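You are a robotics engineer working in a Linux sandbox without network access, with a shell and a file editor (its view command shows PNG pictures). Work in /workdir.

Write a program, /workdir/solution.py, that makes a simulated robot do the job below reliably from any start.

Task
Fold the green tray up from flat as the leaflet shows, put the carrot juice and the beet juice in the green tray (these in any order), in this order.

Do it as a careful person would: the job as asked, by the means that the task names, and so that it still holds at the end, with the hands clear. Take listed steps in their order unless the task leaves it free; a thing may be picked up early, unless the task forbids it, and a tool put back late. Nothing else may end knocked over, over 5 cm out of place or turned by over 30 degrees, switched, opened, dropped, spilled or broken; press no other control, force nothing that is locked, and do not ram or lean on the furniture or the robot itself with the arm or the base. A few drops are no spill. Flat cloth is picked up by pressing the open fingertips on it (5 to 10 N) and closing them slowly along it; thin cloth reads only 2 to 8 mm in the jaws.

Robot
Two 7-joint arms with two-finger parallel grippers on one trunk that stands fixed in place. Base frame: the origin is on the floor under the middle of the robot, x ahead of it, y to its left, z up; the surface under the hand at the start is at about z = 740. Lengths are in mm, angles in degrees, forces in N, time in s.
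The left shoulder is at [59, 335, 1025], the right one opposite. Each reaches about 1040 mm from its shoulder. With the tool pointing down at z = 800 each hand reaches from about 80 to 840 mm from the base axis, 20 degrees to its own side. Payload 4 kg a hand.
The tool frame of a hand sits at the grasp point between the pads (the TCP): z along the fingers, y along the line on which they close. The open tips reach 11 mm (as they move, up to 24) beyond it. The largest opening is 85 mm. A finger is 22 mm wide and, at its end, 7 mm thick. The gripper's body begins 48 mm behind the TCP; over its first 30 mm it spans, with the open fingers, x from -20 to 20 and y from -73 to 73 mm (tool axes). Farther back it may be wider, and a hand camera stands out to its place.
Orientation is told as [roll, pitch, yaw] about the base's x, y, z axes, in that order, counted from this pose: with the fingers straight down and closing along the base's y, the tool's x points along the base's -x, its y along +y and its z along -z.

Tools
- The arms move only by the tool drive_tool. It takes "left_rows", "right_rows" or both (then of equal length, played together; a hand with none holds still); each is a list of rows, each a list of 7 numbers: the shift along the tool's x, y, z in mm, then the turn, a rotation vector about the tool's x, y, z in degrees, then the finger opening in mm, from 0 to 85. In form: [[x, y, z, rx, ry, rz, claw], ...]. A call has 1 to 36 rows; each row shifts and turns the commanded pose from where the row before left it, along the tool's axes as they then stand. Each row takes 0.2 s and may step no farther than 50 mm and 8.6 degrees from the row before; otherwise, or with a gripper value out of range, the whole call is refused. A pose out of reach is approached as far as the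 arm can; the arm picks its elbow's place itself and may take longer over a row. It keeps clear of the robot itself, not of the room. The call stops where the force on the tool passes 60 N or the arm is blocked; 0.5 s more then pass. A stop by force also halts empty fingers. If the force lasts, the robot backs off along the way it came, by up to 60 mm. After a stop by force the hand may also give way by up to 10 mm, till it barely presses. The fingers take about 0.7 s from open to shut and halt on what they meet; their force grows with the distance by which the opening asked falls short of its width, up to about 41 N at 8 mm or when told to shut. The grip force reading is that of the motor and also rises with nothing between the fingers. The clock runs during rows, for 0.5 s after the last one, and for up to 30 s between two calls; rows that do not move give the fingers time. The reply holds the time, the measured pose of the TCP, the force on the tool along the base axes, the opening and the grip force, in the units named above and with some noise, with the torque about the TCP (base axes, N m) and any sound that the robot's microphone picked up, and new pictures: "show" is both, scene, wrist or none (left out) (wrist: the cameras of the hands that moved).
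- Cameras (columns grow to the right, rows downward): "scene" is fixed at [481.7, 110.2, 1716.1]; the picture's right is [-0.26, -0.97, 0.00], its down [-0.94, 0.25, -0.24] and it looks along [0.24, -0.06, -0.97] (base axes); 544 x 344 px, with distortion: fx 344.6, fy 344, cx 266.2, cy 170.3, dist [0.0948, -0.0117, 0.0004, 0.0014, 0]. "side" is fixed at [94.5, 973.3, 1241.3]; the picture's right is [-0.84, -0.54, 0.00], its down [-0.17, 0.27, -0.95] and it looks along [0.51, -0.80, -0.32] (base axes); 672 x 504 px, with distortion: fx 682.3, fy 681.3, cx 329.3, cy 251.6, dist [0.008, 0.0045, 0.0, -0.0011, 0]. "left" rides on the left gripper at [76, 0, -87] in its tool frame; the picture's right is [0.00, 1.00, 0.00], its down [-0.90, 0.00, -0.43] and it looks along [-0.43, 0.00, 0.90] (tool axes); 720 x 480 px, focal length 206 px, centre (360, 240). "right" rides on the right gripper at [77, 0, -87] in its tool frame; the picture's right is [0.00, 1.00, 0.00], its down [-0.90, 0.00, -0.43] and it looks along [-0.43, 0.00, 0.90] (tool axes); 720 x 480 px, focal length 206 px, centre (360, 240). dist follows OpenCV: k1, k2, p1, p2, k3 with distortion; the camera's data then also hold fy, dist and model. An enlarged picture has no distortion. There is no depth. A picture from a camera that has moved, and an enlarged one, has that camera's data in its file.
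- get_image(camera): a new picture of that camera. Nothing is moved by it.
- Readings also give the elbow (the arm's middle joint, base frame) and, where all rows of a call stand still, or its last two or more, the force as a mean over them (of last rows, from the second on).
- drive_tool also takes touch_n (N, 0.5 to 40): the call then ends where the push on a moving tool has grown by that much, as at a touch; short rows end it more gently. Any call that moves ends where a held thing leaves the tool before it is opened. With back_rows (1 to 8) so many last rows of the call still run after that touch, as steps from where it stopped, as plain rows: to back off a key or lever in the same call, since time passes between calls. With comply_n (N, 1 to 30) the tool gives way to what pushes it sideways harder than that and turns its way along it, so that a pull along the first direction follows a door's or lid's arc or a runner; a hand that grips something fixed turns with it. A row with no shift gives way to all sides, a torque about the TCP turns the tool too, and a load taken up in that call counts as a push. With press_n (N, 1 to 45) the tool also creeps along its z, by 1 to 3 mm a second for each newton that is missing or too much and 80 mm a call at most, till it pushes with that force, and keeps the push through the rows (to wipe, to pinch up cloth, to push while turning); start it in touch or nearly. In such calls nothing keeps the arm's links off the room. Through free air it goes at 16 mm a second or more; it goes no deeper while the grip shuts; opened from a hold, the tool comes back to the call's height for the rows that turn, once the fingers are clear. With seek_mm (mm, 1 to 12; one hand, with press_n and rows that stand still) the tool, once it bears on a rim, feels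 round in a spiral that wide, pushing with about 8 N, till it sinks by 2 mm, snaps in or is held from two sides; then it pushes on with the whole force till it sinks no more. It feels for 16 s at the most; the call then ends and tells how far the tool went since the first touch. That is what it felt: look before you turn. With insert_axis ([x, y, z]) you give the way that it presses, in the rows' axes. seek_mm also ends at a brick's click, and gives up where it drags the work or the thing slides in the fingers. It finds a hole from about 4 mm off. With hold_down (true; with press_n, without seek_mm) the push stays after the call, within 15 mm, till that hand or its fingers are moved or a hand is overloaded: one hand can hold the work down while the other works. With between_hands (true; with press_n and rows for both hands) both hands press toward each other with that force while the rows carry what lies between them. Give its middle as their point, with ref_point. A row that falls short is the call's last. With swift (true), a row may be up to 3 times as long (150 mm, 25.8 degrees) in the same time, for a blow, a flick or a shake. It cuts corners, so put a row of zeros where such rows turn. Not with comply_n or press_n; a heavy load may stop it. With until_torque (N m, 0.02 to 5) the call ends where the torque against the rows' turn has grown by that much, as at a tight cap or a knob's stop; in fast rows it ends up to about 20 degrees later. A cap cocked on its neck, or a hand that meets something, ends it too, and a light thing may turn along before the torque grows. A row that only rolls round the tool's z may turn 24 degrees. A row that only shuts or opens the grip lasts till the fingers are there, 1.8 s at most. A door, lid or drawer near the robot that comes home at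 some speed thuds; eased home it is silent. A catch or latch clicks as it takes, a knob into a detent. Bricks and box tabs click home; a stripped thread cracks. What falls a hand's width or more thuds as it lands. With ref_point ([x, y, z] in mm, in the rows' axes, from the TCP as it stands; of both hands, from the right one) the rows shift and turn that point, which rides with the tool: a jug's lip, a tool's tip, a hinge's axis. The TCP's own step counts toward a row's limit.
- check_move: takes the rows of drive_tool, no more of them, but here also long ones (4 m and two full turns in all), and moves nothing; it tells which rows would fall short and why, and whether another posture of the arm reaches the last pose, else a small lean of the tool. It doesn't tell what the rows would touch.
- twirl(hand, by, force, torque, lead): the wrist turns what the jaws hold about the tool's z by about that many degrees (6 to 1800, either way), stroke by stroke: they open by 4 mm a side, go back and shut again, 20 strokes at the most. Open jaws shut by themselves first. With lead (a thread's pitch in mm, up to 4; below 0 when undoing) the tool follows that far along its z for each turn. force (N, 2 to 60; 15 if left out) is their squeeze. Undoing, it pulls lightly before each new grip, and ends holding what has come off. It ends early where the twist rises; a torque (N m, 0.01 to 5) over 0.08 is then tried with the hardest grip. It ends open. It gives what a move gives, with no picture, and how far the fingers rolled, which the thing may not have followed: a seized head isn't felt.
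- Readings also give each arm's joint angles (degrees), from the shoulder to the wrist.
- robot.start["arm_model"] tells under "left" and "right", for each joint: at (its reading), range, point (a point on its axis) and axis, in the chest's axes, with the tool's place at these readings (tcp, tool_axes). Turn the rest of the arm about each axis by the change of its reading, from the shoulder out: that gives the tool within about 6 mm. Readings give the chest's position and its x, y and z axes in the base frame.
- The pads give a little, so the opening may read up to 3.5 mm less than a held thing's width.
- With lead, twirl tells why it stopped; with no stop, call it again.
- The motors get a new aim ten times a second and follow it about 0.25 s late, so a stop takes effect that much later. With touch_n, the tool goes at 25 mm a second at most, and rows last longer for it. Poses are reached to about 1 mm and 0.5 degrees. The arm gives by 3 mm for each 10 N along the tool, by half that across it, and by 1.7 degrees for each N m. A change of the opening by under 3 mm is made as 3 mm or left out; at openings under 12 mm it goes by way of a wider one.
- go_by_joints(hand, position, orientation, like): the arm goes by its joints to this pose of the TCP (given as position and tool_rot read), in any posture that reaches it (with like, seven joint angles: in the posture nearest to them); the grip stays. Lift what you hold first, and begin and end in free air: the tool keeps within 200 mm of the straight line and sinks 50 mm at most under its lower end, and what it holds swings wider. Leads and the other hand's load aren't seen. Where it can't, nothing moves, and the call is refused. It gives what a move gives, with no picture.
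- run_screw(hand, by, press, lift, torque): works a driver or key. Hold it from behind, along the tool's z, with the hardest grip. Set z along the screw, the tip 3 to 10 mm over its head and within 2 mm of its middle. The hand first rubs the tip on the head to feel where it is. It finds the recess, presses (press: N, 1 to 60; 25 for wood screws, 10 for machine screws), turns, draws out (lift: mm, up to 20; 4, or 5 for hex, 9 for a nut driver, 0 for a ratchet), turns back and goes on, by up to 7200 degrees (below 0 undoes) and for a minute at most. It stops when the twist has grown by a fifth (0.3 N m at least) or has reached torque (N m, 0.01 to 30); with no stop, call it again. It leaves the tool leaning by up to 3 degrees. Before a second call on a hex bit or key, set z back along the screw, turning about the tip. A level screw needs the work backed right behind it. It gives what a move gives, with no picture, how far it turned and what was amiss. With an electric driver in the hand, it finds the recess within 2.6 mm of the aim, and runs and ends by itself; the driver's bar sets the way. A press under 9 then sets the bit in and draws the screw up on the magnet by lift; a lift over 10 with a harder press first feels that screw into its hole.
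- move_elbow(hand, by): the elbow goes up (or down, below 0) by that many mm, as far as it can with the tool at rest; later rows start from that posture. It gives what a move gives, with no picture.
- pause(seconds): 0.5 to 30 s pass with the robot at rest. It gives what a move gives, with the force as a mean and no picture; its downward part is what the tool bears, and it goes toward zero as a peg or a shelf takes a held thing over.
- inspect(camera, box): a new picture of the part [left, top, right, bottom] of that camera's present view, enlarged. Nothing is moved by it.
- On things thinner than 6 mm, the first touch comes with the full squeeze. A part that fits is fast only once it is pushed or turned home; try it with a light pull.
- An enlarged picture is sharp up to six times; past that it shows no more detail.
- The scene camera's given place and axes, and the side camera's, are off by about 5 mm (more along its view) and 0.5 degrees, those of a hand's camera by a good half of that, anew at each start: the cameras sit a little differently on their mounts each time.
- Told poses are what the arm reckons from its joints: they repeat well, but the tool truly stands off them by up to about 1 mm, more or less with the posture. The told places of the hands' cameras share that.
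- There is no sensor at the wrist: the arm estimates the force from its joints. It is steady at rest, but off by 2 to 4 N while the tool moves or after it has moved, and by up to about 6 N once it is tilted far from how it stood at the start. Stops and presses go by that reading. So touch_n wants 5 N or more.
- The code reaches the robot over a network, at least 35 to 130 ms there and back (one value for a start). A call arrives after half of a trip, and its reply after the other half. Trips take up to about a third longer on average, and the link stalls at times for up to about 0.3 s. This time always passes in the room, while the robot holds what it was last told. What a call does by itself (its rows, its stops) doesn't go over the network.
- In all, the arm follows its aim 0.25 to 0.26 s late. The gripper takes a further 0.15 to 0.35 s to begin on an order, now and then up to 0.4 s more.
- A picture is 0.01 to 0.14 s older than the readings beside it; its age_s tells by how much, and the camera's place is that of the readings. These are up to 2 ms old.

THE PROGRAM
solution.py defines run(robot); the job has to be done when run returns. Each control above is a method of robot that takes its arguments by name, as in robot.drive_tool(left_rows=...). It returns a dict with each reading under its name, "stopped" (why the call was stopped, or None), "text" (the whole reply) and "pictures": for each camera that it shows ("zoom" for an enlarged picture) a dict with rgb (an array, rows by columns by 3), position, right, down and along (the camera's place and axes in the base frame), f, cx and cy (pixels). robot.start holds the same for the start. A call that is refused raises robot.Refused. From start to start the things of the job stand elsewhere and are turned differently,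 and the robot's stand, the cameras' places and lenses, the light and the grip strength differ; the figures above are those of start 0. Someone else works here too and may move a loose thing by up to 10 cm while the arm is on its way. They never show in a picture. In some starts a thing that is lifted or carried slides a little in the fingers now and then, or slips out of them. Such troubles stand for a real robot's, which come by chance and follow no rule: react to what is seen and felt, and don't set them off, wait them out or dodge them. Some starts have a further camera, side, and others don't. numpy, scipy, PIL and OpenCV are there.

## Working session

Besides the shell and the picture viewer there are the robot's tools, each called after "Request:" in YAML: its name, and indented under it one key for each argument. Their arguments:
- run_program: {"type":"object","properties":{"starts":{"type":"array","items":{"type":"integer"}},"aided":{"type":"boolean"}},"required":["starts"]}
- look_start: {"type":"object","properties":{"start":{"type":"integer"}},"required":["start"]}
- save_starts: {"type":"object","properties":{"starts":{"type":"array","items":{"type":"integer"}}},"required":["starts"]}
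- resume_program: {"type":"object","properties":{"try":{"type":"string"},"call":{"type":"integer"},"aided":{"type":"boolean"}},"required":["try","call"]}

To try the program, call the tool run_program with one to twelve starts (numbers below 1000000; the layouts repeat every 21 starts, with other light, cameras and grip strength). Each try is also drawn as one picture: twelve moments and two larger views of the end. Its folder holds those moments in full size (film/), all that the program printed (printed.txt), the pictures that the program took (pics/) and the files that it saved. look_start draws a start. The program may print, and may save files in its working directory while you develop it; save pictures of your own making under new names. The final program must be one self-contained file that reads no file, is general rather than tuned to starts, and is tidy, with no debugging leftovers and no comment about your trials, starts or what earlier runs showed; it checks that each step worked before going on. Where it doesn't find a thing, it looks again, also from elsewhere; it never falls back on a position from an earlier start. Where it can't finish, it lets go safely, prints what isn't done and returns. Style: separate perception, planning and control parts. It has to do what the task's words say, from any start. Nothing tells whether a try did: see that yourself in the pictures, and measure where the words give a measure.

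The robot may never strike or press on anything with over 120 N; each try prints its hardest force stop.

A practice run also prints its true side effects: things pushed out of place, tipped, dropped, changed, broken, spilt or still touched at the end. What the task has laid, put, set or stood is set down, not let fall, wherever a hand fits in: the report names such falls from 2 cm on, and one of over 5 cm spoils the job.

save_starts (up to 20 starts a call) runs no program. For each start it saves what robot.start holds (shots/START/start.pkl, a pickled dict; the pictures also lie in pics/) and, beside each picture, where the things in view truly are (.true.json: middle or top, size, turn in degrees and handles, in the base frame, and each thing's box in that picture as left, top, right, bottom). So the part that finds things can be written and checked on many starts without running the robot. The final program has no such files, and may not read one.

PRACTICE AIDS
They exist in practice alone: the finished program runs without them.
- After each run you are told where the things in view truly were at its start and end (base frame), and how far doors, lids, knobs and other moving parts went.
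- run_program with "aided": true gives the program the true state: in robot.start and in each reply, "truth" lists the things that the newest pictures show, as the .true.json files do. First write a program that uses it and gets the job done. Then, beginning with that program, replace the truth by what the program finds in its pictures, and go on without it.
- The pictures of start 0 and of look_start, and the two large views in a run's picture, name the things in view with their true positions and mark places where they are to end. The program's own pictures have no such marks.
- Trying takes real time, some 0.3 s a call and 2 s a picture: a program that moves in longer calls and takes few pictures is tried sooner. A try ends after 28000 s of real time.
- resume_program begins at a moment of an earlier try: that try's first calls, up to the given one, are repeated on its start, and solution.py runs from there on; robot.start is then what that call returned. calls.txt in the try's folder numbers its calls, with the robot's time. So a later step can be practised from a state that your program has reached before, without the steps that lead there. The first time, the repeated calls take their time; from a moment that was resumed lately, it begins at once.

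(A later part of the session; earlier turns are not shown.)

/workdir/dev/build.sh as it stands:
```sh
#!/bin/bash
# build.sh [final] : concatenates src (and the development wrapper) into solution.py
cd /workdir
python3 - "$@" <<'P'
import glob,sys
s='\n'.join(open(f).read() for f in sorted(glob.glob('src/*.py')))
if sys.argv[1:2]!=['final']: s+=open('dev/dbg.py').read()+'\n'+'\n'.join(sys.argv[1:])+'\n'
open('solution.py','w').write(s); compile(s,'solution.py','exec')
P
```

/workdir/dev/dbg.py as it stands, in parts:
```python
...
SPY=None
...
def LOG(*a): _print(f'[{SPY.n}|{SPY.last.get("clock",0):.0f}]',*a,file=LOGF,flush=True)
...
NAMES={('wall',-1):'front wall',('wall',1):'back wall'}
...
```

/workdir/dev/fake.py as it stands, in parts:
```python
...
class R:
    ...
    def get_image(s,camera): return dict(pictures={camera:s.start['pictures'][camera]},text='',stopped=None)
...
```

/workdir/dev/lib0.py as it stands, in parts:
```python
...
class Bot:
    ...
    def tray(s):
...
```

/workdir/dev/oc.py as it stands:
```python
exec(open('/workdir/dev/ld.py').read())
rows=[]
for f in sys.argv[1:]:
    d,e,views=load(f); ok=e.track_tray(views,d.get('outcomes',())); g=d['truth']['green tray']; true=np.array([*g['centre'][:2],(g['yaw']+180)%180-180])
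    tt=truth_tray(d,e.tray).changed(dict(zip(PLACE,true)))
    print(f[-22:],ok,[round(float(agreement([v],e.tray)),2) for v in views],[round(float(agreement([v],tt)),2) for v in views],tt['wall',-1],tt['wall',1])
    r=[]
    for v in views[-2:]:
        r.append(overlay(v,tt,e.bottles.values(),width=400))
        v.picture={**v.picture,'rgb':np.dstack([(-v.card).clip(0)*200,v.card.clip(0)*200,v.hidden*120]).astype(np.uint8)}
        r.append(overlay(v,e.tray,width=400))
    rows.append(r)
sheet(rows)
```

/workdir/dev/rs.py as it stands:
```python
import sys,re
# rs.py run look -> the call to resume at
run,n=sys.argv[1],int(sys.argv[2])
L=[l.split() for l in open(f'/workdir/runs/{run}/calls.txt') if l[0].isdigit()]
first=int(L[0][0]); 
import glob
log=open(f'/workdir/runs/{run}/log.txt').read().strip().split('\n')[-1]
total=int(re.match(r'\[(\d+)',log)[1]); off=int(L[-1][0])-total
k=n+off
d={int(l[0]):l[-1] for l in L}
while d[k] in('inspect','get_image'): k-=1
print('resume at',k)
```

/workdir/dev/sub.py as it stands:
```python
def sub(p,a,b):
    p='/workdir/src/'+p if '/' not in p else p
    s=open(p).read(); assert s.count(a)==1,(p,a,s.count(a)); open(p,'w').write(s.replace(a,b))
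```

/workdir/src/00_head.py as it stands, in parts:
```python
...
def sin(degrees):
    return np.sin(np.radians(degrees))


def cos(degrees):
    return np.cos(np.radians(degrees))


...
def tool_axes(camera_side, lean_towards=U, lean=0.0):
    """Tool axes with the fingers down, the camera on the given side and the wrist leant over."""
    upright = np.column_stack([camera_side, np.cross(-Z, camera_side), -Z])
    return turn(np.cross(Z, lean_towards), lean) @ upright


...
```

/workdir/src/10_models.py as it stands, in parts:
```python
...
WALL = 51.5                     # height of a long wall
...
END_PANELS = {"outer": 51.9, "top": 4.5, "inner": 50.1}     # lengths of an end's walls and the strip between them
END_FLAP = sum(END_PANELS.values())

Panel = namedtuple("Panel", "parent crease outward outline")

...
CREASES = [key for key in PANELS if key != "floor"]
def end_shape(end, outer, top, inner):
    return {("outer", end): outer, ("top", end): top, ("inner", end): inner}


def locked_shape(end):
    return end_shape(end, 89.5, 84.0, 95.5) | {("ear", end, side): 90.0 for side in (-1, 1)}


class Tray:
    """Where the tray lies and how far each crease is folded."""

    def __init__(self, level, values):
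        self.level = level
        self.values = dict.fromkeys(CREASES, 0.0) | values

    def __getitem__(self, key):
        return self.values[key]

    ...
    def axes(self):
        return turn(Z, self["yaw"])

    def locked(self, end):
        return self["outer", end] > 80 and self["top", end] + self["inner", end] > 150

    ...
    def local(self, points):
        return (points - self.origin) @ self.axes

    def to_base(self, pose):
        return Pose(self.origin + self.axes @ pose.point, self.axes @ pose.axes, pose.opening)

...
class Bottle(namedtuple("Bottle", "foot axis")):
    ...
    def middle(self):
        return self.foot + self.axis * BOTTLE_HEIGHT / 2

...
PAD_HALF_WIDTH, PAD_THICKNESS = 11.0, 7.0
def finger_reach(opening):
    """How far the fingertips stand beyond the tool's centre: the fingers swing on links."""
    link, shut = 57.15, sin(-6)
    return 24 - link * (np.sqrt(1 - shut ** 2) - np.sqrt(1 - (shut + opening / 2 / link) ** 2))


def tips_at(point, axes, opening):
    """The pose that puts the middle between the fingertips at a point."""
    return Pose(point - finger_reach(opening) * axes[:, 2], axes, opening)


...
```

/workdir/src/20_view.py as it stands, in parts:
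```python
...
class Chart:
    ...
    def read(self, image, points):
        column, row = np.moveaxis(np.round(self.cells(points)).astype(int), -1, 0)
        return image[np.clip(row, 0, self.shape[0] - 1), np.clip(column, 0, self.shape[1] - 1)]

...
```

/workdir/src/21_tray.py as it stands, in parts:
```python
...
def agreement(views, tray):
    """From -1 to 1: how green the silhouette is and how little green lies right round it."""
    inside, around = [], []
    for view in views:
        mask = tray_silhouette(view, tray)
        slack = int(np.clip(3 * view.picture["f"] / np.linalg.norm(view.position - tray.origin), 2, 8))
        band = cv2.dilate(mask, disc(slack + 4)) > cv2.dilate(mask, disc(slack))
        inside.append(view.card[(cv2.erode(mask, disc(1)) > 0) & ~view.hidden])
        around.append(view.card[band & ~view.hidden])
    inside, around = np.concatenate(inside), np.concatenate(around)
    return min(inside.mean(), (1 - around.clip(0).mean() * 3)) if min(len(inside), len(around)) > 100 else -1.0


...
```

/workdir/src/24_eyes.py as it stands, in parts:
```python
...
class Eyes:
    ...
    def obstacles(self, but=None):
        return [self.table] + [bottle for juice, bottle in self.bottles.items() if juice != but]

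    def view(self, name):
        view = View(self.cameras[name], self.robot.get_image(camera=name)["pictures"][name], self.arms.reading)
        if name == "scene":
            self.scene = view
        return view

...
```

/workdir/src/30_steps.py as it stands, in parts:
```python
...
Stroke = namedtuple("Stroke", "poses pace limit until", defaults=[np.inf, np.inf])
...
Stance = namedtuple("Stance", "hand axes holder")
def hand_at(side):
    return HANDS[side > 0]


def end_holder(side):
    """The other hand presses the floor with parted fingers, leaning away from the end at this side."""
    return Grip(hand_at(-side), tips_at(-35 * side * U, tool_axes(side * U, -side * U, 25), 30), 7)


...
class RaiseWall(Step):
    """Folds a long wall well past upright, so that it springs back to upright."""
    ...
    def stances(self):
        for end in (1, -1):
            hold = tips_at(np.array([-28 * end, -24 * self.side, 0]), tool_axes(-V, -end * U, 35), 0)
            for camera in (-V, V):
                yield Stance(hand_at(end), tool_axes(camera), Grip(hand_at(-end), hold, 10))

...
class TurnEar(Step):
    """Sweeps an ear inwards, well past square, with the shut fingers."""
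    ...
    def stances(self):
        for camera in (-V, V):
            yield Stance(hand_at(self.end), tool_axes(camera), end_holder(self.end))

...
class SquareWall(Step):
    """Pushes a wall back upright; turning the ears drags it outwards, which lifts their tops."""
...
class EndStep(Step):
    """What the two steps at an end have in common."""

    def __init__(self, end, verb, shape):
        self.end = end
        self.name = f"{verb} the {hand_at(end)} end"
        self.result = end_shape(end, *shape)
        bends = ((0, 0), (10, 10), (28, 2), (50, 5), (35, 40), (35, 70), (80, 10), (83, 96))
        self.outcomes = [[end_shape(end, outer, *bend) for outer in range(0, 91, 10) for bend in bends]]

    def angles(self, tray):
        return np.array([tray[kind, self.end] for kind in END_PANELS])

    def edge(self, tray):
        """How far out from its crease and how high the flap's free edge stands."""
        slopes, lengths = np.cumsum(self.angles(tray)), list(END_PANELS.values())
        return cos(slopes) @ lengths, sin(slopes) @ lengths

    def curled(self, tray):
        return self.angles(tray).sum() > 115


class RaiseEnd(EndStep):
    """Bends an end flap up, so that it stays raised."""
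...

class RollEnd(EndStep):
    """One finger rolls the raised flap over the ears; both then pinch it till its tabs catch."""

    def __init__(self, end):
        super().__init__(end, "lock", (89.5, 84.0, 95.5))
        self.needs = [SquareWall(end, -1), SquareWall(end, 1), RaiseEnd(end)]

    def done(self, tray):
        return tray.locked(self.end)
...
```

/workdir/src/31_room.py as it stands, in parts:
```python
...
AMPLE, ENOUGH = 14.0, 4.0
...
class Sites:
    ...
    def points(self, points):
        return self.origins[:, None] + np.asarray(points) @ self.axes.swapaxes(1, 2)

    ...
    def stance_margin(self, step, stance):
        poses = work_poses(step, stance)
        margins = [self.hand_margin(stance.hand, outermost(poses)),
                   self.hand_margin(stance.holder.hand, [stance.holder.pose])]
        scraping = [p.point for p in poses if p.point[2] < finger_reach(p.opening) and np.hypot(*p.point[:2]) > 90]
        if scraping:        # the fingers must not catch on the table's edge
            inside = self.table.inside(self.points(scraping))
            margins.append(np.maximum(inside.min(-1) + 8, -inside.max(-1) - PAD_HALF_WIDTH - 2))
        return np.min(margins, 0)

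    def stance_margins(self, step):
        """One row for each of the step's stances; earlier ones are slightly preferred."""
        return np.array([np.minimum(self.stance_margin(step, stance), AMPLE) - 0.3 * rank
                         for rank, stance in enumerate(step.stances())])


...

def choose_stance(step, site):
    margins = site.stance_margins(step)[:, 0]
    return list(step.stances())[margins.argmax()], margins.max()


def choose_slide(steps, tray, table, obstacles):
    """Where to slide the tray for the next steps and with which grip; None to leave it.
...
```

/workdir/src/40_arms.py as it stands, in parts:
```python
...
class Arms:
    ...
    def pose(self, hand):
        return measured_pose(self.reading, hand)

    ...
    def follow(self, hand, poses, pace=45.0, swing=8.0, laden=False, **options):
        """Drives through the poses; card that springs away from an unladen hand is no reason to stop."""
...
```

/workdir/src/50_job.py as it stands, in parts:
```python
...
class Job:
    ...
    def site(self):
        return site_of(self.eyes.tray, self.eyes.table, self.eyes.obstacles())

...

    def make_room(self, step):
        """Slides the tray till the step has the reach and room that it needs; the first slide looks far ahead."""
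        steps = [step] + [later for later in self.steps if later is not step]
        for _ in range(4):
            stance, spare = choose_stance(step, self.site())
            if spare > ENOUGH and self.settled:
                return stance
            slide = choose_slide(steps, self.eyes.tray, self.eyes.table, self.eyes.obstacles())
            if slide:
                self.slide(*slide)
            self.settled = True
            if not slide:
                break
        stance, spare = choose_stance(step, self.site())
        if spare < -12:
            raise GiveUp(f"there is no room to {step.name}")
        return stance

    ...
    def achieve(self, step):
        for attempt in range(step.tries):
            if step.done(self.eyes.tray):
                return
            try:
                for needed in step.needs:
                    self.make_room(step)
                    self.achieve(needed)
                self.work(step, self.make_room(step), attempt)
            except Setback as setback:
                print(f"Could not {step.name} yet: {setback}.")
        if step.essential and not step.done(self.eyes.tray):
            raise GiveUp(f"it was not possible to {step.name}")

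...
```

```bash
cd /workdir; python3 - <<'P'
exec(open('/workdir/dev/sub.py').read())
sub('31_room.py','''        scraping = [p.point for p in poses if p.point[2] < finger_reach(p.opening) and np.hypot(*p.point[:2]) > 90]
        if scraping:        # the fingers must not catch on the table's edge
            inside = self.table.inside(self.points(scraping))
            margins.append(np.maximum(inside.min(-1) + 8, -inside.max(-1) - PAD_HALF_WIDTH - 2))
''','''        scraping = [p.point + side * (p.opening + PAD_THICKNESS) / 2 * p.axes[:, 1] for p in poses for side in (-1, 1)
                    if p.point[2] < finger_reach(p.opening) and np.hypot(*p.point[:2]) > 90]
        if scraping:        # the pads must not catch on the table's edge
            inside = self.table.inside(self.points(scraping))
            margins.append(np.maximum(inside.min(-1) + 8, -inside.max(-1) - PAD_HALF_WIDTH - 2))
''')
sub('31_room.py','''def choose_stance(step, site):
    margins = site.stance_margins(step)[:, 0]
    return list(step.stances())[margins.argmax()], margins.max()
''','''def choose_stance(step, site, attempt=0):
    """The best stance and its margin; after every second failed attempt, the next best that has enough."""
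    margins = site.stance_margins(step)[:, 0]
    chosen = np.argsort(-margins)[attempt // 2 % max((margins > ENOUGH).sum(), 1)]
    return list(step.stances())[chosen], margins[chosen]
''')
sub('50_job.py','''    def make_room(self, step):
        """Slides the tray till the step has the reach and room that it needs; the first slide looks far ahead."""
        steps = [step] + [later for later in self.steps if later is not step]
        for _ in range(4):
            stance, spare = choose_stance(step, self.site())
            if spare > ENOUGH and self.settled:
                return stance
            slide = choose_slide(steps, self.eyes.tray, self.eyes.table, self.eyes.obstacles())
            if slide:
                self.slide(*slide)
            self.settled = True
            if not slide:
                break
        stance, spare = choose_stance(step, self.site())
''','''    def make_room(self, step, attempt):
        """Slides the tray till the step has the reach and room that it needs; the first slide looks far ahead."""
        steps = [step] + [later for later in self.steps if later is not step]
        wanted = AMPLE - 2 if attempt == 3 else ENOUGH
        for _ in range(4):
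            if self.settled and choose_stance(step, self.site())[1] > wanted:
                break
            slide = choose_slide(steps, self.eyes.tray, self.eyes.table, self.eyes.obstacles())
            if slide:
                self.slide(*slide)
            self.settled = True
            if not slide:
                break
        stance, spare = choose_stance(step, self.site(), attempt)
''')
sub('50_job.py','''                    self.make_room(step)
''','''                    self.make_room(step, attempt)
''')
sub('50_job.py','self.make_room(step), attempt)','self.make_room(step, attempt), attempt)')
P
grep -A3 "lock the" runs/037_start52/log.txt | cut -c1-170; tail -1 runs/037_start52/log.txt; grep -A2 "lock the" runs/037_start55/log.txt | cut -c1-170; for r in runs/035_* runs/037_*; do echo $r $(tail -1 $r/log.txt | grep -o "[LR][WIO][TW]=[0-9/-]*" | sed 's/=.*\//=/' | tr '\n' ' '); done
```

```text
[205|377] lock the left end l [ 0 -1]  m14
[216|400]   STOP stopped in row 3 (left hand): the held thing left the tool; the commanded pose is now the 
[225|411]  tray 0.98 [577.5  66.8 -80.4] err[-1.5  0.8 -0.4] LBE=90/90 LOW=90/90 LWT=84/73 LIW=96/106
[225|411] raise the right end r [-1  0]  m14
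--
[256|463] lock the right end r [ 0 -1]  m14
[274|494]  tray 0.60 [581.1  64.2 -81. ] err[ 1.1 -0.8  0. ] RFE=90/90 RBE=90/90 ROW=90/90 RWT=84/84 RIW=96/96
[277|503]   STOP stopped in row 3 (left hand): the held thing left the tool; the commanded pose is now the 
[281|509] pick carrot Grasp(hand='left', angle=np.float64(180.0), lean=np.float64(45.0), camera=1)
[340|628] end [578.2  65.4 -80.6] err[-1.8  0.4 -0.6] FW=88/86 BW=88/86 LFE=90/90 LBE=90/90 LOW=90/90 LWT=84/74 LIW=96/103 RFE=90/90 RBE=90/90 ROW=90/90 RWT=84/84 RIW=96/95 real 874s cpu 25s
[248|521] lock the left end l [ 0 -1]  m14
[265|544]  tray 0.98 [ 590.9 -122.2  -42. ] err[-2.1 -1.2  0. ] LFE=90/90 LBE=90/90 LOW=90/90 LWT=84/81 LIW=96/98
[265|544] square the far wall r [ 0 -1]  m9
--
[337|680] lock the right end r [0 1]  m14
[356|713]  tray 0.99 [606.7 -95.1 -48.1] err[-1.3 -0.1 -0.1] ROW=90/90 RWT=84/73 RIW=96/106
[362|731] pick carrot Grasp(hand='left', angle=np.float64(120.0), lean=np.float64(45.0), camera=1)
runs/035_start21 LOW=90 LWT=86 LIW=94 ROW=90 RWT=84 RIW=95
runs/035_start25 LOW=90 LWT=85 LIW=94 ROW=90 RWT=84 RIW=95
runs/035_start30 LOW=89 LWT=85 LIW=94 ROW=90 RWT=84 RIW=95
runs/035_start33 LOW=90 LWT=84 LIW=95 ROW=90 RWT=84 RIW=95
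runs/035_start37 LOW=90 LWT=84 LIW=95 ROW=90 RWT=84 RIW=95
runs/035_start40 LOW=90 LWT=85 LIW=94 ROW=90 RWT=84 RIW=95
runs/037_start43 LOW=90 LWT=83 LIW=96 ROW=90 RWT=84 RIW=95
runs/037_start45
runs/037_start46 LOW=90 LWT=83 LIW=96 ROW=90 RWT=85 RIW=94
runs/037_start47 LOW=90 LWT=83 LIW=96 ROW=90 RWT=84 RIW=96
runs/037_start48 LOW=90 LWT=84 LIW=95 ROW=90 RWT=83 RIW=96
runs/037_start49 LOW=90 LWT=82 LIW=97 ROW=90 RWT=82 RIW=97
runs/037_start52 LOW=90 LWT=74 LIW=103 ROW=90 RWT=84 RIW=95
runs/037_start53 LOW=90 LWT=84 LIW=95 ROW=90 RWT=84 RIW=95
runs/037_start55 LOW=90 LWT=83 LIW=96 ROW=90 RWT=74 RIW=104
runs/037_start56 LOW=90 LWT=84 LIW=95 ROW=90 RWT=83 RIW=96
runs/037_start57
runs/037_start59 LOW=90 LWT=84 LIW=95 ROW=90 RWT=84 RIW=95
```

```bash
cd /workdir; python3 dev/rs.py 037_start52 225; cat > dev/e_press.py <<'P'
def EDIT(s):
    a=s.arms; t=s.eyes.tray; h='left'; end=-1
    def show(tag):
        SPY.get_image(camera=h); T=SPY.truth; q=a.pose(h)
        LOG(tag,t.local(q.point+q.axes[:,2]*finger_reach(q.opening)),a.reading[h+'_force'],[T['green tray '+NAMES[k,end]]['now'] for k in END_PANELS],T['green tray '+NAMES['inner',end]]['centre'])
    at=lambda z:t.to_base(tips_at(end*88*U+z*Z,tool_axes(-V),0))
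    a.follow(h,[at(120),at(62)]); show('above')
    for z in (55,54,53,52,51,50,49,48,47,46):
        a.follow(h,[at(z)]*2,3); show(z)
    a.follow(h,[at(60),at(120)],10); show('off')
    raise SystemExit
P
dev/build.sh "RESUME=('037_start52/look_225_tray.pkl',10)" "$(cat dev/e_press.py)"
```

```text
resume at 222
```

Request:
resume_program:
  try: "037_start52"
  call: 222
  aided: true

```text
start 52: the program ran to its end; ended at 429 s after 29 calls; force stops 0; side effects: gift is still touched; picture: runs/039_start52/film.png
truly, at the start (base frame, mm): green tray middle [659.0, -50.0, 741.0], turned -62.0 degrees; carrot juice middle [886.0, 129.0, 806.0], turned -114.0 degrees; green tray inside top [662.0, -48.0, 742.0], turned -62.0 degrees; beet juice middle [891.0, -93.0, 806.0], turned -107.0 degrees; green tray left inner wall middle [577.0, 103.0, 741.0], turned to -0.0 degrees (shut 90.0, open 0.0); green tray left wall top middle [590.0, 78.0, 741.0], turned to -0.0 degrees (shut 90.0, open 0.0); green tray left outer wall middle [603.0, 53.0, 741.0], turned to 0.0 degrees (shut 90.0, open 0.0); green tray left front ear middle [535.0, 11.0, 741.0], turned to -0.0 degrees (shut 90.0, open 0.0); green tray left back ear middle [676.0, 88.0, 741.0], turned to 0.0 degrees (shut 90.0, open 0.0); green tray right front ear middle [642.0, -187.0, 741.0], turned to -0.0 degrees (shut 90.0, open 0.0); green tray front wall middle [587.0, -89.0, 741.0], turned to -0.0 degrees (shut 90.0, open 0.0); green tray back wall middle [731.0, -11.0, 741.0], turned to -0.0 degrees (shut 90.0, open 0.0); juicing bowl middle [690.0, -329.0, 776.0], turned 0.0 degrees; wiper cage middle [625.0, -463.0, 765.0], turned -90.0 degrees; green tray right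 outer wall middle [714.0, -153.0, 741.0], turned to 0.0 degrees (shut 90.0, open 0.0); green tray right wall top middle [728.0, -178.0, 741.0], turned to -0.0 degrees (shut 90.0, open 0.0)
truly, at the end (base frame, mm): green tray middle [579.0, 66.0, 741.0], turned -80.0 degrees; carrot juice middle [886.0, 129.0, 806.0], turned -114.0 degrees; green tray inside top [583.0, 67.0, 742.0], turned -80.0 degrees; beet juice middle [891.0, -93.0, 806.0], turned -107.0 degrees; green tray right back ear middle [627.0, -16.0, 767.0], turned to 87.3 degrees (shut 90.0, open 0.0); green tray right front ear middle [562.0, -28.0, 767.0], turned to 86.2 degrees (shut 90.0, open 0.0); green tray back wall middle [636.0, 76.0, 767.0], turned to 85.9 degrees (shut 90.0, open 0.0); green tray front wall middle [522.0, 57.0, 767.0], turned to 86.2 degrees (shut 90.0, open 0.0); green tray right outer wall middle [599.0, -49.0, 741.0], turned to 0.0 degrees (shut 90.0, open 0.0); green tray left wall top middle [564.0, 154.0, 794.0], turned to 73.2 degrees (shut 90.0, open 0.0); green tray right wall top middle [604.0, -77.0, 741.0], turned to 0.2 degrees (shut 90.0, open 0.0); green tray left inner wall middle [565.0, 151.0, 769.0], turned to 105.3 degrees (shut 90.0, open 0.0); green tray left outer wall middle [564.0, 156.0, 767.0], turned to 89.6 degrees (shut 90.0, open 0.0); green tray left front ear middle [532.0, 148.0, 767.0], turned to 89.5 degrees (shut 90.0, open 0.0); green tray left back ear middle [597.0, 159.0, 767.0], turned to 89.5 degrees (shut 90.0, open 0.0); green tray right inner wall middle [608.0, -104.0, 741.0], turned to 0.0 degrees (shut 90.0, open 0.0)
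truly, parts that move: green tray left inner wall turns from 90 (shut) to 0 (open) degrees: -0 at the start, -0.5 to 108.5 on the way, 105.3 at the end; green tray left wall top turns from 90 (shut) to 0 (open) degrees: -0 at the start, -0.8 to 103.1 on the way, 73.2 at the end; green tray left outer wall turns from 90 (shut) to 0 (open) degrees: 0 at the start, 0 to 90.5 on the way, 89.6 at the end; green tray left front ear turns from 90 (shut) to 0 (open) degrees: -0 at the start, -75.6 to 164.3 on the way, 89.5 at the end; green tray left back ear turns from 90 (shut) to 0 (open) degrees: 0 at the start, -74.8 to 160.2 on the way, 89.5 at the end; green tray right front ear turns from 90 (shut) to 0 (open) degrees: -0 at the start, -75.6 to 165.1 on the way, 86.2 at the end; green tray front wall turns from 90 (shut) to 0 (open) degrees: -0 at the start, -0.5 to 164.6 on the way, 86.2 at the end; green tray back wall turns from 90 (shut) to 0 (open) degrees: -0 at the start, -0 to 164.3 on the way, 85.9 at the end
```

```bash
cd /workdir; cat runs/039_start52/log.txt | cut -c1-150
```

```text
[4|411]  bottle carrot True [881.2 125.1 806.3]  like 0.83 [-4.8 -3.9] 0
[4|411]  bottle beet True [887.5 -93.8 806.3]  like 0.86 [-3.5 -0.8] 0
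[4|411]  tray 0.98 [577.5  66.6 -80.4] err[-1.5  0.6 -0.4] FW=86/86 BW=88/86 LFE=90/90 LBE=90/90 LOW=90/90 LWT=84/73 LIW=96/106 RFE=74/86 RBE=82/87
[6|416] above [-88.4   0.3  62.5] [0.9, 0.5, -0.8] [89.6, 73.2, 105.5] [565.0, 151.0, 769.0]
[8|417] 55 [-88.    0.5  55. ] [0.1, -0.1, 0.0] [89.6, 73.2, 105.5] [565.0, 151.0, 769.0]
[10|418] 54 [-88.    0.9  54.6] [0.2, -0.2, 0.4] [89.6, 73.2, 105.5] [565.0, 151.0, 769.0]
[12|419] 53 [-88.    0.8  54.5] [-0.2, 0.3, 2.8] [89.6, 73.2, 105.4] [565.0, 151.0, 769.0]
[14|420] 52 [-87.7   0.8  54.7] [-0.8, 0.5, 4.5] [89.6, 73.2, 105.4] [565.0, 151.0, 769.0]
[16|421] 51 [-87.6   0.8  54.6] [-1.4, 0.8, 6.3] [89.6, 73.2, 105.4] [565.0, 151.0, 769.0]
[18|422] 50 [-87.6   0.9  54.5] [-1.9, 1.1, 8.0] [89.7, 73.2, 105.4] [565.0, 151.0, 769.0]
[20|423] 49 [-87.6   0.9  54.5] [-1.9, 1.1, 8.1] [89.7, 73.2, 105.4] [565.0, 151.0, 769.0]
[22|424] 48 [-87.4   0.9  54.5] [-2.5, 1.2, 9.9] [89.9, 72.9, 105.7] [565.0, 151.0, 769.0]
[24|426] 47 [-87.7   0.9  54.5] [-2.6, 0.8, 11.4] [89.6, 73.3, 105.3] [565.0, 151.0, 769.0]
[26|427] 46 [-87.2   0.8  54.5] [-2.7, 1.6, 13.9] [90.3, 72.4, 106.2] [565.0, 151.0, 769.0]
[28|429] off [-88.    0.9 120.5] [0.7, 0.8, -0.3] [89.6, 73.2, 105.3] [565.0, 151.0, 769.0]
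[29|429] end [577.5  66.6 -80.4] err[-1.5  0.6 -0.4] FW=86/86 BW=88/86 LFE=90/90 LBE=90/90 LOW=90/90 LWT=84/73 LIW=96/105 RFE=74/86 RBE=82/87 real 41s
```

```bash
cd /workdir; cat > dev/e_press.py <<'P'
def EDIT(s):
    a=s.arms; t=s.eyes.tray; h='left'; end=-1
    def show(tag):
        SPY.get_image(camera=h); T=SPY.truth; q=a.pose(h); an=[T['green tray '+NAMES[k,end]]['now'] for k in END_PANELS]
        LOG(tag,t.local(q.point+q.axes[:,2]*finger_reach(q.opening)),f'op{q.opening:.1f}',a.reading[h+'_grasp_force'],t.axes.T@a.reading[h+'_force'],an,round(sum(an),1))
    def at(inner,height,opening): return t.to_base(tips_at(end*(inner+opening/2)*U+height*Z,tool_axes(-V),opening))
    a.follow(h,[at(77,120,21),at(77,15,21)],25); show('in')
    a.follow(h,[at(87,15,0)]*6,6); show('pinch')
    for z in (14,13,12,11,10,9):
        a.follow(h,[at(87,z,0)]*2,3); show(z)
    a.follow(h,[at(77,12,21)]*4,6); show('open')
    a.follow(h,[at(77,90,21)],25); show('off')
    raise SystemExit
P
dev/build.sh "RESUME=('037_start52/look_225_tray.pkl',10)" "$(cat dev/e_press.py)"
```

```text
(no output)
```

Request:
resume_program:
  try: "037_start52"
  call: 222
  aided: true

```text
start 52: the program ran to its end; ended at 428 s after 25 calls; force stops 0; side effects: gift is still touched; picture: runs/040_start52/film.png
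truly, at the start (base frame, mm): green tray middle [659.0, -50.0, 741.0], turned -62.0 degrees; carrot juice middle [886.0, 129.0, 806.0], turned -114.0 degrees; green tray inside top [662.0, -48.0, 742.0], turned -62.0 degrees; beet juice middle [891.0, -93.0, 806.0], turned -107.0 degrees; green tray left inner wall middle [577.0, 103.0, 741.0], turned to -0.0 degrees (shut 90.0, open 0.0); green tray left wall top middle [590.0, 78.0, 741.0], turned to -0.0 degrees (shut 90.0, open 0.0); green tray left outer wall middle [603.0, 53.0, 741.0], turned to 0.0 degrees (shut 90.0, open 0.0); green tray left front ear middle [535.0, 11.0, 741.0], turned to -0.0 degrees (shut 90.0, open 0.0); green tray left back ear middle [676.0, 88.0, 741.0], turned to 0.0 degrees (shut 90.0, open 0.0); green tray right front ear middle [642.0, -187.0, 741.0], turned to -0.0 degrees (shut 90.0, open 0.0); green tray front wall middle [587.0, -89.0, 741.0], turned to -0.0 degrees (shut 90.0, open 0.0); green tray back wall middle [731.0, -11.0, 741.0], turned to -0.0 degrees (shut 90.0, open 0.0); juicing bowl middle [690.0, -329.0, 776.0], turned 0.0 degrees; wiper cage middle [625.0, -463.0, 765.0], turned -90.0 degrees; green tray right outer wall middle [714.0, -153.0, 741.0], turned to 0.0 degrees (shut 90.0, open 0.0); green tray right wall top middle [728.0, -178.0, 741.0], turned to -0.0 degrees (shut 90.0, open 0.0)
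truly, at the end (base frame, mm): green tray middle [579.0, 66.0, 741.0], turned -80.0 degrees; carrot juice middle [886.0, 129.0, 806.0], turned -114.0 degrees; green tray inside top [583.0, 67.0, 742.0], turned -80.0 degrees; beet juice middle [891.0, -93.0, 806.0], turned -107.0 degrees; green tray right back ear middle [627.0, -16.0, 767.0], turned to 87.3 degrees (shut 90.0, open 0.0); green tray right front ear middle [562.0, -28.0, 767.0], turned to 86.2 degrees (shut 90.0, open 0.0); green tray left wall top middle [564.0, 154.0, 793.0], turned to 80.4 degrees (shut 90.0, open 0.0); green tray back wall middle [636.0, 76.0, 767.0], turned to 85.9 degrees (shut 90.0, open 0.0); green tray front wall middle [522.0, 57.0, 767.0], turned to 86.2 degrees (shut 90.0, open 0.0); green tray right outer wall middle [599.0, -49.0, 741.0], turned to 0.0 degrees (shut 90.0, open 0.0); green tray left inner wall middle [565.0, 151.0, 768.0], turned to 98.8 degrees (shut 90.0, open 0.0); green tray left outer wall middle [564.0, 156.0, 767.0], turned to 89.5 degrees (shut 90.0, open 0.0); green tray left front ear middle [532.0, 148.0, 767.0], turned to 89.5 degrees (shut 90.0, open 0.0); green tray left back ear middle [597.0, 159.0, 767.0], turned to 89.5 degrees (shut 90.0, open 0.0); green tray right wall top middle [604.0, -77.0, 741.0], turned to 0.2 degrees (shut 90.0, open 0.0); green tray right inner wall middle [608.0, -104.0, 741.0], turned to 0.0 degrees (shut 90.0, open 0.0)
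truly, parts that move: green tray left inner wall turns from 90 (shut) to 0 (open) degrees: -0 at the start, -0 to 106.2 on the way, 98.8 at the end; green tray left wall top turns from 90 (shut) to 0 (open) degrees: -0 at the start, -0 to 80.4 on the way, 80.4 at the end; green tray left outer wall turns from 90 (shut) to 0 (open) degrees: 0 at the start, 0 to 90.2 on the way, 89.5 at the end; green tray left front ear turns from 90 (shut) to 0 (open) degrees: -0 at the start, -0 to 89.7 on the way, 89.5 at the end; green tray left back ear turns from 90 (shut) to 0 (open) degrees: 0 at the start, 0 to 89.7 on the way, 89.5 at the end; green tray right front ear turns from 90 (shut) to 0 (open) degrees: -0 at the start, -0 to 86.2 on the way, 86.2 at the end; green tray front wall turns from 90 (shut) to 0 (open) degrees: -0 at the start, -0 to 86.2 on the way, 86.2 at the end; green tray back wall turns from 90 (shut) to 0 (open) degrees: -0 at the start, -0 to 85.9 on the way, 85.9 at the end
```

```bash
cd /workdir; cat runs/040_start52/log.txt | cut -c1-150 | tail -n +4
```

```text
[6|416] in [-87.3   0.7  15. ] op21.3 0.0 [-0.7  0.1  0.5] [89.6, 73.2, 105.5] 268.3
[8|419] pinch [-88.1   1.1  15.3] op6.3 39.9 [-2.1  1.3  2.5] [90.0, 74.3, 106.1] 270.4
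[10|420] 14 [-88.1   1.1  15.3] op6.3 39.6 [-3.3  0.4  5.4] [90.0, 74.2, 106.2] 270.4
[12|421] 13 [-88.1   1.1  15.2] op6.3 39.5 [-3.6 -0.1  7.1] [90.0, 74.2, 106.2] 270.4
[14|422] 12 [-88.1   1.1  15.1] op6.3 39.7 [-3.6 -0.   6.9] [90.0, 74.2, 106.2] 270.4
[16|423] 11 [-88.1   1.1  15. ] op6.3 39.3 [-3.7 -1.9  6.1] [90.0, 74.3, 106.0] 270.3
[18|424] 10 [-88.    1.2  14.9] op6.3 39.9 [-3.7 -2.2  8.4] [90.2, 74.4, 105.9] 270.5
[20|425] 9 [-88.    1.3  14.7] op6.3 39.8 [-4.  -2.8 10.3] [90.0, 74.9, 105.5] 270.4
[22|426] open [-87.8   1.   12. ] op21.3 0.0 [-0.1  1.1  0.8] [89.5, 79.8, 99.3] 268.6
[24|428] off [-87.3   0.9  90.2] op21.3 0.1 [-1.1  1.5 -0.1] [89.5, 80.3, 98.8] 268.6
[25|428] end [577.5  66.6 -80.4] err[-1.5  0.6 -0.4] FW=86/86 BW=88/86 LFE=90/90 LBE=90/90 LOW=90/90 LWT=84/80 LIW=96/99 RFE=74/86 RBE=82/87 real 40s 
```

```bash
cd /workdir; cat > dev/e_press.py <<'P'
def EDIT(s):
    a=s.arms; t=s.eyes.tray; h='left'; end=-1
    def show(tag):
        SPY.get_image(camera=h); T=SPY.truth; q=a.pose(h); an=[T['green tray '+NAMES[k,end]]['now'] for k in END_PANELS]
        LOG(tag,t.local(q.point+q.axes[:,2]*finger_reach(q.opening)),f'op{q.opening:.1f}',a.reading[h+'_grasp_force'],t.axes.T@a.reading[h+'_force'],an,round(sum(an),1))
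    def at(inner,height,opening): return t.to_base(tips_at(end*(inner+opening/2)*U+height*Z,tool_axes(-V),opening))
    a.follow(h,[at(77,120,21),at(77,15,21)],25); show('in')
    for k in range(2):
        a.follow(h,[at(88,14,0)]*5+[at(88,12,0),at(88,10,0)]+[at(79,12,18)]*5,6); show('again')
    a.follow(h,[at(77,12,21),at(77,70,21),at(88,62,0),at(88,62,0)],25); show('above')
    for z in (54,52,50,48,46):
        a.follow(h,[at(88,z,0)]*2,3); show(z)
    a.follow(h,[at(88,60,0),at(88,120,0)],10); show('off')
    a.robot.pause(seconds=20); show('later')
    raise SystemExit
P
dev/build.sh "RESUME=('037_start52/look_225_tray.pkl',10)" "$(cat dev/e_press.py)"
```

```text
(no output)
```

Request:
resume_program:
  try: "037_start52"
  call: 222
  aided: true

```text
start 52: the program ran to its end; ended at 454 s after 27 calls; force stops 0; side effects: gift is still touched; picture: runs/041_start52/film.png
truly, at the start (base frame, mm): green tray middle [659.0, -50.0, 741.0], turned -62.0 degrees; carrot juice middle [886.0, 129.0, 806.0], turned -114.0 degrees; green tray inside top [662.0, -48.0, 742.0], turned -62.0 degrees; beet juice middle [891.0, -93.0, 806.0], turned -107.0 degrees; green tray left inner wall middle [577.0, 103.0, 741.0], turned to -0.0 degrees (shut 90.0, open 0.0); green tray left wall top middle [590.0, 78.0, 741.0], turned to -0.0 degrees (shut 90.0, open 0.0); green tray left outer wall middle [603.0, 53.0, 741.0], turned to 0.0 degrees (shut 90.0, open 0.0); green tray left front ear middle [535.0, 11.0, 741.0], turned to -0.0 degrees (shut 90.0, open 0.0); green tray left back ear middle [676.0, 88.0, 741.0], turned to 0.0 degrees (shut 90.0, open 0.0); green tray right front ear middle [642.0, -187.0, 741.0], turned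 to -0.0 degrees (shut 90.0, open 0.0); green tray front wall middle [587.0, -89.0, 741.0], turned to -0.0 degrees (shut 90.0, open 0.0); green tray back wall middle [731.0, -11.0, 741.0], turned to -0.0 degrees (shut 90.0, open 0.0); juicing bowl middle [690.0, -329.0, 776.0], turned 0.0 degrees; wiper cage middle [625.0, -463.0, 765.0], turned -90.0 degrees; green tray right outer wall middle [714.0, -153.0, 741.0], turned to 0.0 degrees (shut 90.0, open 0.0); green tray right wall top middle [728.0, -178.0, 741.0], turned to -0.0 degrees (shut 90.0, open 0.0)
truly, at the end (base frame, mm): green tray middle [579.0, 67.0, 741.0], turned -80.0 degrees; carrot juice middle [886.0, 129.0, 806.0], turned -114.0 degrees; green tray inside top [583.0, 67.0, 742.0], turned -80.0 degrees; beet juice middle [891.0, -93.0, 806.0], turned -107.0 degrees; green tray right back ear middle [627.0, -16.0, 767.0], turned to 87.3 degrees (shut 90.0, open 0.0); green tray right front ear middle [562.0, -28.0, 767.0], turned to 86.1 degrees (shut 90.0, open 0.0); green tray back wall middle [636.0, 76.0, 767.0], turned to 87.1 degrees (shut 90.0, open 0.0); green tray front wall middle [523.0, 57.0, 767.0], turned to 87.2 degrees (shut 90.0, open 0.0); green tray right outer wall middle [599.0, -49.0, 741.0], turned to 0.0 degrees (shut 90.0, open 0.0); green tray left wall top middle [565.0, 154.0, 793.0], turned to 88.3 degrees (shut 90.0, open 0.0); green tray right wall top middle [604.0, -77.0, 741.0], turned to 0.2 degrees (shut 90.0, open 0.0); green tray left inner wall middle [565.0, 151.0, 768.0], turned to 90.9 degrees (shut 90.0, open 0.0); green tray left outer wall middle [564.0, 156.0, 767.0], turned to 89.4 degrees (shut 90.0, open 0.0); green tray left front ear middle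 [532.0, 148.0, 767.0], turned to 89.5 degrees (shut 90.0, open 0.0); green tray left back ear middle [597.0, 159.0, 767.0], turned to 89.5 degrees (shut 90.0, open 0.0); green tray right inner wall middle [608.0, -104.0, 741.0], turned to 0.0 degrees (shut 90.0, open 0.0)
truly, parts that move: green tray left inner wall turns from 90 (shut) to 0 (open) degrees: -0 at the start, -0 to 105.6 on the way, 90.9 at the end; green tray left wall top turns from 90 (shut) to 0 (open) degrees: -0 at the start, -0 to 88.3 on the way, 88.3 at the end; green tray left outer wall turns from 90 (shut) to 0 (open) degrees: 0 at the start, 0 to 90.5 on the way, 89.4 at the end; green tray left front ear turns from 90 (shut) to 0 (open) degrees: -0 at the start, -0 to 90 on the way, 89.5 at the end; green tray left back ear turns from 90 (shut) to 0 (open) degrees: 0 at the start, 0 to 90 on the way, 89.5 at the end; green tray right front ear turns from 90 (shut) to 0 (open) degrees: -0 at the start, -0 to 86.2 on the way, 86.1 at the end; green tray front wall turns from 90 (shut) to 0 (open) degrees: -0 at the start, -0 to 87.2 on the way, 87.2 at the end; green tray back wall turns from 90 (shut) to 0 (open) degrees: -0 at the start, -0 to 87.1 on the way, 87.1 at the end
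```

```bash
cd /workdir; cat runs/041_start52/log.txt | cut -c1-150 | tail -n +4
```

```text
[6|416] in [-87.9   0.8  14.7] op21.3 0.0 [-0.4 -0.1 -0.2] [89.6, 73.2, 105.5] 268.3
[8|420] again [-88.1   1.1  12.2] op17.8 0.0 [0.1 0.1 0.2] [89.5, 80.2, 98.9] 268.6
[10|423] again [-88.4   0.9  11.9] op17.8 0.1 [-0.4 -0.1 -0.7] [89.5, 82.1, 97.1] 268.7
[12|425] above [-88.8   1.   62.5] op0.0 29.7 [0.  0.2 1.4] [89.5, 82.1, 97.1] 268.7
[14|426] 54 [-88.    1.3  54.1] op0.0 30.3 [0.7 1.6 1.5] [89.5, 82.7, 96.5] 268.7
[16|427] 52 [-88.1   1.3  53.6] op0.0 29.5 [0.4 1.9 3.6] [89.4, 88.3, 90.9] 268.6
[18|428] 50 [-87.4   1.4  53.3] op0.0 30.2 [-0.1  0.8  8. ] [90.1, 88.3, 90.9] 269.3
[20|430] 48 [-87.1   1.4  53.2] op0.0 30.1 [ 0.2 -0.  11.3] [90.5, 88.3, 90.9] 269.7
[22|431] 46 [-87.    1.4  53.2] op0.0 30.0 [-0.3 -0.6 13.2] [90.5, 88.3, 90.9] 269.7
[24|433] off [-88.1   0.7 120.8] op0.0 30.2 [-0.5  1.5 -0.8] [89.4, 88.3, 90.9] 268.6
[26|454] later [-88.1   0.7 120.8] op0.0 30.2 [-0.5  1.5 -0.8] [89.4, 88.3, 90.9] 268.6
[27|454] end [577.5  66.7 -80.4] err[-1.5 -0.3 -0.4] FW=86/87 BW=88/87 LFE=90/90 LBE=90/90 LOW=90/89 LWT=84/88 LIW=96/91 RFE=74/86 RBE=82/87 real 81s 
```

```bash
cd /workdir; python3 - <<'P'
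exec(open('/workdir/dev/sub.py').read())
s=open('src/30_steps.py').read()
a=s.index('class RollEnd(EndStep):'); 
s=s[:a]+'''class PinchStep(EndStep):
    """A step in which the fingers stand astride an end."""

    def stances(self):
        for camera in (-V, V):
            yield Stance(hand_at(self.end), tool_axes(camera), end_holder(self.end))

    def astride(self, stance, inner, height, opening=36):
        """The inner finger's pad this far from the tray's middle."""
        return tips_at(self.end * (inner + opening / 2) * U + height * Z, stance.axes, opening)


class RollEnd(PinchStep):
    """One finger rolls the raised flap over the ears; both then pinch it till its tabs catch."""

    def __init__(self, end):
        super().__init__(end, "lock", LOCKED_END)
        self.result["seated", end] = False
        self.needs = [SquareWall(end, -1), SquareWall(end, 1), RaiseEnd(end)]

    def done(self, tray):
        return tray.locked(self.end)

    def strokes(self, stance, tray, attempt):
        at = partial(self.astride, stance)
        if self.curled(tray):       # push the outer wall up and drag over its top
            upright = [at(100 + 52 * cos(a), 52 * sin(a) - 9) for a in range(30, 91, 10)]
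            strokes = [Stroke([at(162, 120), at(162, 17)], 30, 12), Stroke(upright, 6),
                       Stroke([at(99, 50), at(95, 53), at(90, 53.5), at(80, 52), at(70, 50, 44)], 3, 22)]
        else:                       # push the whole flap upright, then bend it over
            upright = [at(180, 48), at(170, 60), at(158, 71), at(130, 80), at(97, 84, 50)]
            strokes = [Stroke([at(196, 120), at(196, 42)], 30, 12), Stroke(upright, 17),
                       Stroke([at(95 - 34 * sin(a), 55 + 34 * cos(a), 50) for a in range(15, 91, 15)], 10, 15)]
        down = [(60, 45, 48), (57, 38, 38), (57, 32, 36), (63, 25, 30), (69, 19, 24)]
        pinch = [at(75, 11, 18)] * 3 + [at(87, height, 0) for height in (11, 11, 12, 13, 14, 15, 16, 16, 16, 14)]
        return strokes + [*[Stroke([at(*place)] * 2, 5, 18) for place in down],
                          Stroke(pinch, 6, until=10),
                          Stroke([at(77, 15, 21)] * 4 + [at(77, 90, 21)], 25)]


class SeatEnd(PinchStep):
    """Pinches a locked end once more, so that its tabs drop into their slots, and presses them home."""

    tries = 3

    def __init__(self, end):
        super().__init__(end, "seat", LOCKED_END)
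        self.result["seated", end] = True
        self.needs = [RollEnd(end)]

    def done(self, tray):
        return tray.locked(self.end) and tray["seated", self.end]

    def strokes(self, stance, tray, attempt):
        at = partial(self.astride, stance)
        return [Stroke([at(76, 80, 24), at(76, 45, 24)], 18, 12),
                Stroke([at(76, 14, 24)], 16, 12),
                Stroke([at(88, height, 0) for height in (14, 14, 14, 14, 14, 12, 10)], 6, until=10),
                Stroke([at(77, 12, 21)] * 5 + [at(77, 70, 21)] + [at(88, 64, 0)] * 4, 25),
                Stroke([at(88, 49, 0)] * 2 + [at(88, 58, 0)], 3)]


def folding_steps():
    """The leaflet's order: long walls, ears, then the ends."""
    steps = [RaiseWall(side) for side in (-1, 1)] + [TurnEar(end, side) for end in (1, -1) for side in (-1, 1)]
    for end in (-1, 1):
        roll = RollEnd(end)
        steps += [*roll.needs, roll, SeatEnd(end)]
    return steps
'''
open('src/30_steps.py','w').write(s)
sub('30_steps.py','"""What the two steps at an end have in common."""','"""What the steps at an end have in common."""')
sub('10_models.py','end_shape(end, 89.5, 84.0, 95.5)','end_shape(end, *LOCKED_END)')
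sub('10_models.py','END_FLAP = sum(END_PANELS.values())\n','END_FLAP = sum(END_PANELS.values())\nLOCKED_END = (89.5, 87.0, 92.0)     # the angles of their creases once the tabs are in the slots\n')
sub('10_models.py','dict.fromkeys(CREASES, 0.0) | values','dict.fromkeys(CREASES, 0.0) | {("seated", -1): False, ("seated", 1): False} | values')
sub('10_models.py','"""Where the tray lies and how far each crease is folded."""','"""Where the tray lies, how far each crease is folded and which ends have been pressed home."""')
P
python3 dev/oc.py runs/037_start52/look_274_tray.pkl
```

```text
rt52/look_274_tray.pkl True [-1.0, 0.56, 0.99] [-1.0, 0.99, 0.99] 86.4 86.4
```

View /workdir/m.png

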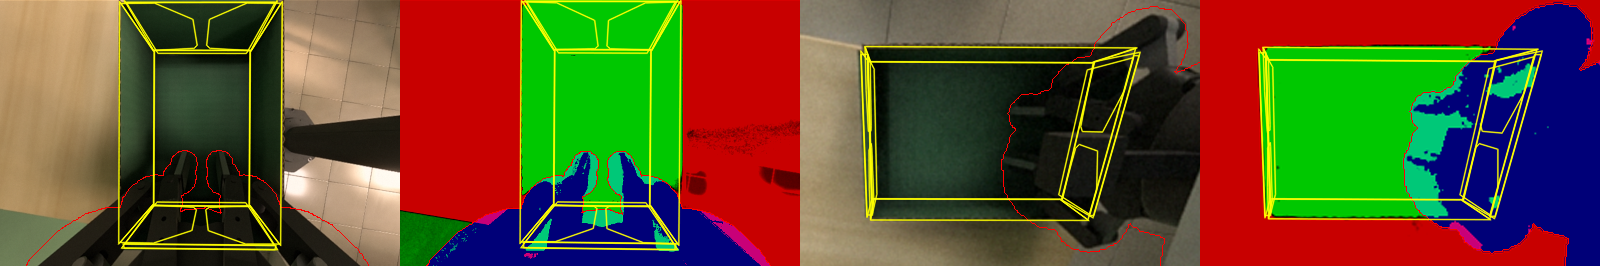

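```bash
cd /workdir; python3 - <<'P'
exec(open('/workdir/dev/sub.py').read())
sub('21_tray.py','''        slack = int(np.clip(3 * view.picture["f"] / np.linalg.norm(view.position - tray.origin), 2, 8))
''','''        distance = np.linalg.norm(view.position - tray.origin - WALL * Z)
        slack = int(np.clip(3.5 * view.picture["f"] / distance, 2, 10))
''')
P
python3 dev/oc.py runs/037_start52/look_274_tray.pkl; dev/build.sh; timeout 500 python3 dev/fake.py 2>&1 | tail -5
```

```text
rt52/look_274_tray.pkl True [-1.0, 0.99, 0.99] [-1.0, 0.99, 0.99] 86.4 86.4
  File "<string>", line 1892, in run
  File "<string>", line 1998, in survey
  File "<string>", line 1645, in survey
TypeError: c() takes 2 positional arguments but 3 were given
```

```bash
cd /workdir; cat dev/fake.py
```

```text
# dry run against a fake robot that only integrates rows and always shows the start pictures
import pickle,sys,os
os.makedirs('/tmp/fk',exist_ok=True); os.chdir('/tmp/fk')
exec(open('/workdir/solution.py').read()); SAVE=False
class R:
    class Refused(Exception): pass
    def __init__(s):
        s.start=pickle.load(open('/workdir/shots/8/start.pkl','rb')); s.r={k:v for k,v in s.start.items() if k!='pictures'}
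    def set(s,h,p):
        s.r=dict(s.r); s.r[h+'_position']=p.point.tolist(); s.r[h+'_tool_rot']=reading_from_axes(p.axes).tolist(); s.r[h+'_opening']=p.opening
        s.r[h+'_joint angles']=arm_posture(h,p,25)[0].tolist(); s.r[h+'_force']=[0,0,12. if p.point[2]<762 else 0]
    def drive_tool(s,touch_n=None,**k):
        (h,rows),=k.items(); h=h[:-5]; p=measured_pose(s.r,h); assert len(rows)<=36; st=None
        for r in rows:
            assert np.linalg.norm(r[:3])<=50 and np.linalg.norm(r[3:6])<=8.6 and 0<=r[6]<=85
            p=Pose(p.point+p.axes@r[:3],p.axes@Rotation.from_rotvec(r[3:6],degrees=True).as_matrix(),r[6])
        if touch_n and p.point[2]<750: p=p.at_least(765.6); st='as much as was asked'
        if p.opening==43: p=p.opened(51)
        s.set(h,p); return dict(s.r,stopped=st)
    def go_by_joints(s,hand,position,orientation,like):
        s.set(hand,Pose(np.array(position),axes_from_reading(orientation),s.r[hand+'_opening'])); return s.r
    def get_image(s,camera): return dict(pictures={camera:s.start['pictures'][camera]},text='',stopped=None)
    def inspect(s,camera,box): return dict(pictures={'zoom':s.start['pictures'][camera]},text='',stopped=None)
_tt=Eyes.track_tray
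def tt(s,v,o=()):
    t=s.tray; _tt(s,v,o); s.tray=t; return True
Eyes.track_tray=tt
_c=Eyes.calibrate
def c(s,v):
    _c(s,v); s.find_blank([s.scene]); return True
Eyes.calibrate=c
_fb=Eyes.find_blank
Eyes.find_blank=lambda s,v:_fb(s,[s.scene])
_tb=Eyes.track_bottles
def tb(s,v,but=None):
    if not s.bottles: _tb(s,v)
    return list(JUICES)
Eyes.track_bottles=tb
run(R())
```

```bash
cd /workdir; sed -i 's/^def c(s,v):/def c(s,v,l):/; s/    _c(s,v); s.find/    _c(s,v,l); s.find/' dev/fake.py; sed -i 's/^run(R())/_T=Table.__init__\nTable.__init__=lambda s,v,h,t:_T(s,v,[],t)\nrun(R())/' dev/fake.py; timeout 500 python3 dev/fake.py 2>&1 | tail -5; cut -c1-110 /tmp/fk/log.txt | grep -v "tray 0\|tray -" | head -40
```

```text
The tray is folded and holds both juices.
[24|0] calibrate True level 740.0 [np.float32(0.86), np.float32(0.86), np.float32(0.91), np.float32(0.91), np.
[25|0]  bottle carrot True [852.8 139.2 806. ]  like 0.71
[25|0]  bottle beet True [804.8 -51.5 806. ]  like 0.75
[25|0] edges [(180, -466), (90, 248)]
[25|0] slide [650.7   4.6 -84.6] -> [542.7 100.6 -89.6] left
[38|0]  slid [542.7 100.6 -89.6]
[38|0] raise the near wall r [ 0 -1]  m14
[66|0] raise the far wall l [ 0 -1]  m13
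[95|0] turn in the near right ear r [ 0 -1]  m14
[120|0] turn in the far right ear r [ 0 -1]  m14
[130|0] turn in the near left ear l [ 0 -1]  m14
[155|0] turn in the far left ear l [ 0 -1]  m14
[165|0] raise the left end l [1 0]  m14
[182|0] lock the left end l [ 0 -1]  m14
[200|0] seat the left end l [ 0 -1]  m14
[212|0] raise the right end r [-1  0]  m14
[243|0] lock the right end r [ 0 -1]  m14
[261|0] seat the right end r [ 0 -1]  m14
[279|0] pick beet Grasp(hand='right', angle=np.float64(180.0), lean=np.float64(45.0), camera=1)
[289|0]  grip 51.0 0.1
[297|0]  feel False -8.0 [0, 0, 0]
[299|0]  placed [47.   0.   1.6]
[303|0] pick carrot Grasp(hand='left', angle=np.float64(120.0), lean=np.float64(45.0), camera=1)
[313|0]  grip 51.0 0.1
[321|0]  feel False -8.0 [0, 0, 0]
[323|0]  placed [-47.   -0.    1.6]
[327|0] PRINT The tray is folded and holds both juices.
[327|0] end [542.7 100.6 -89.6] real 45s cpu 46s
```

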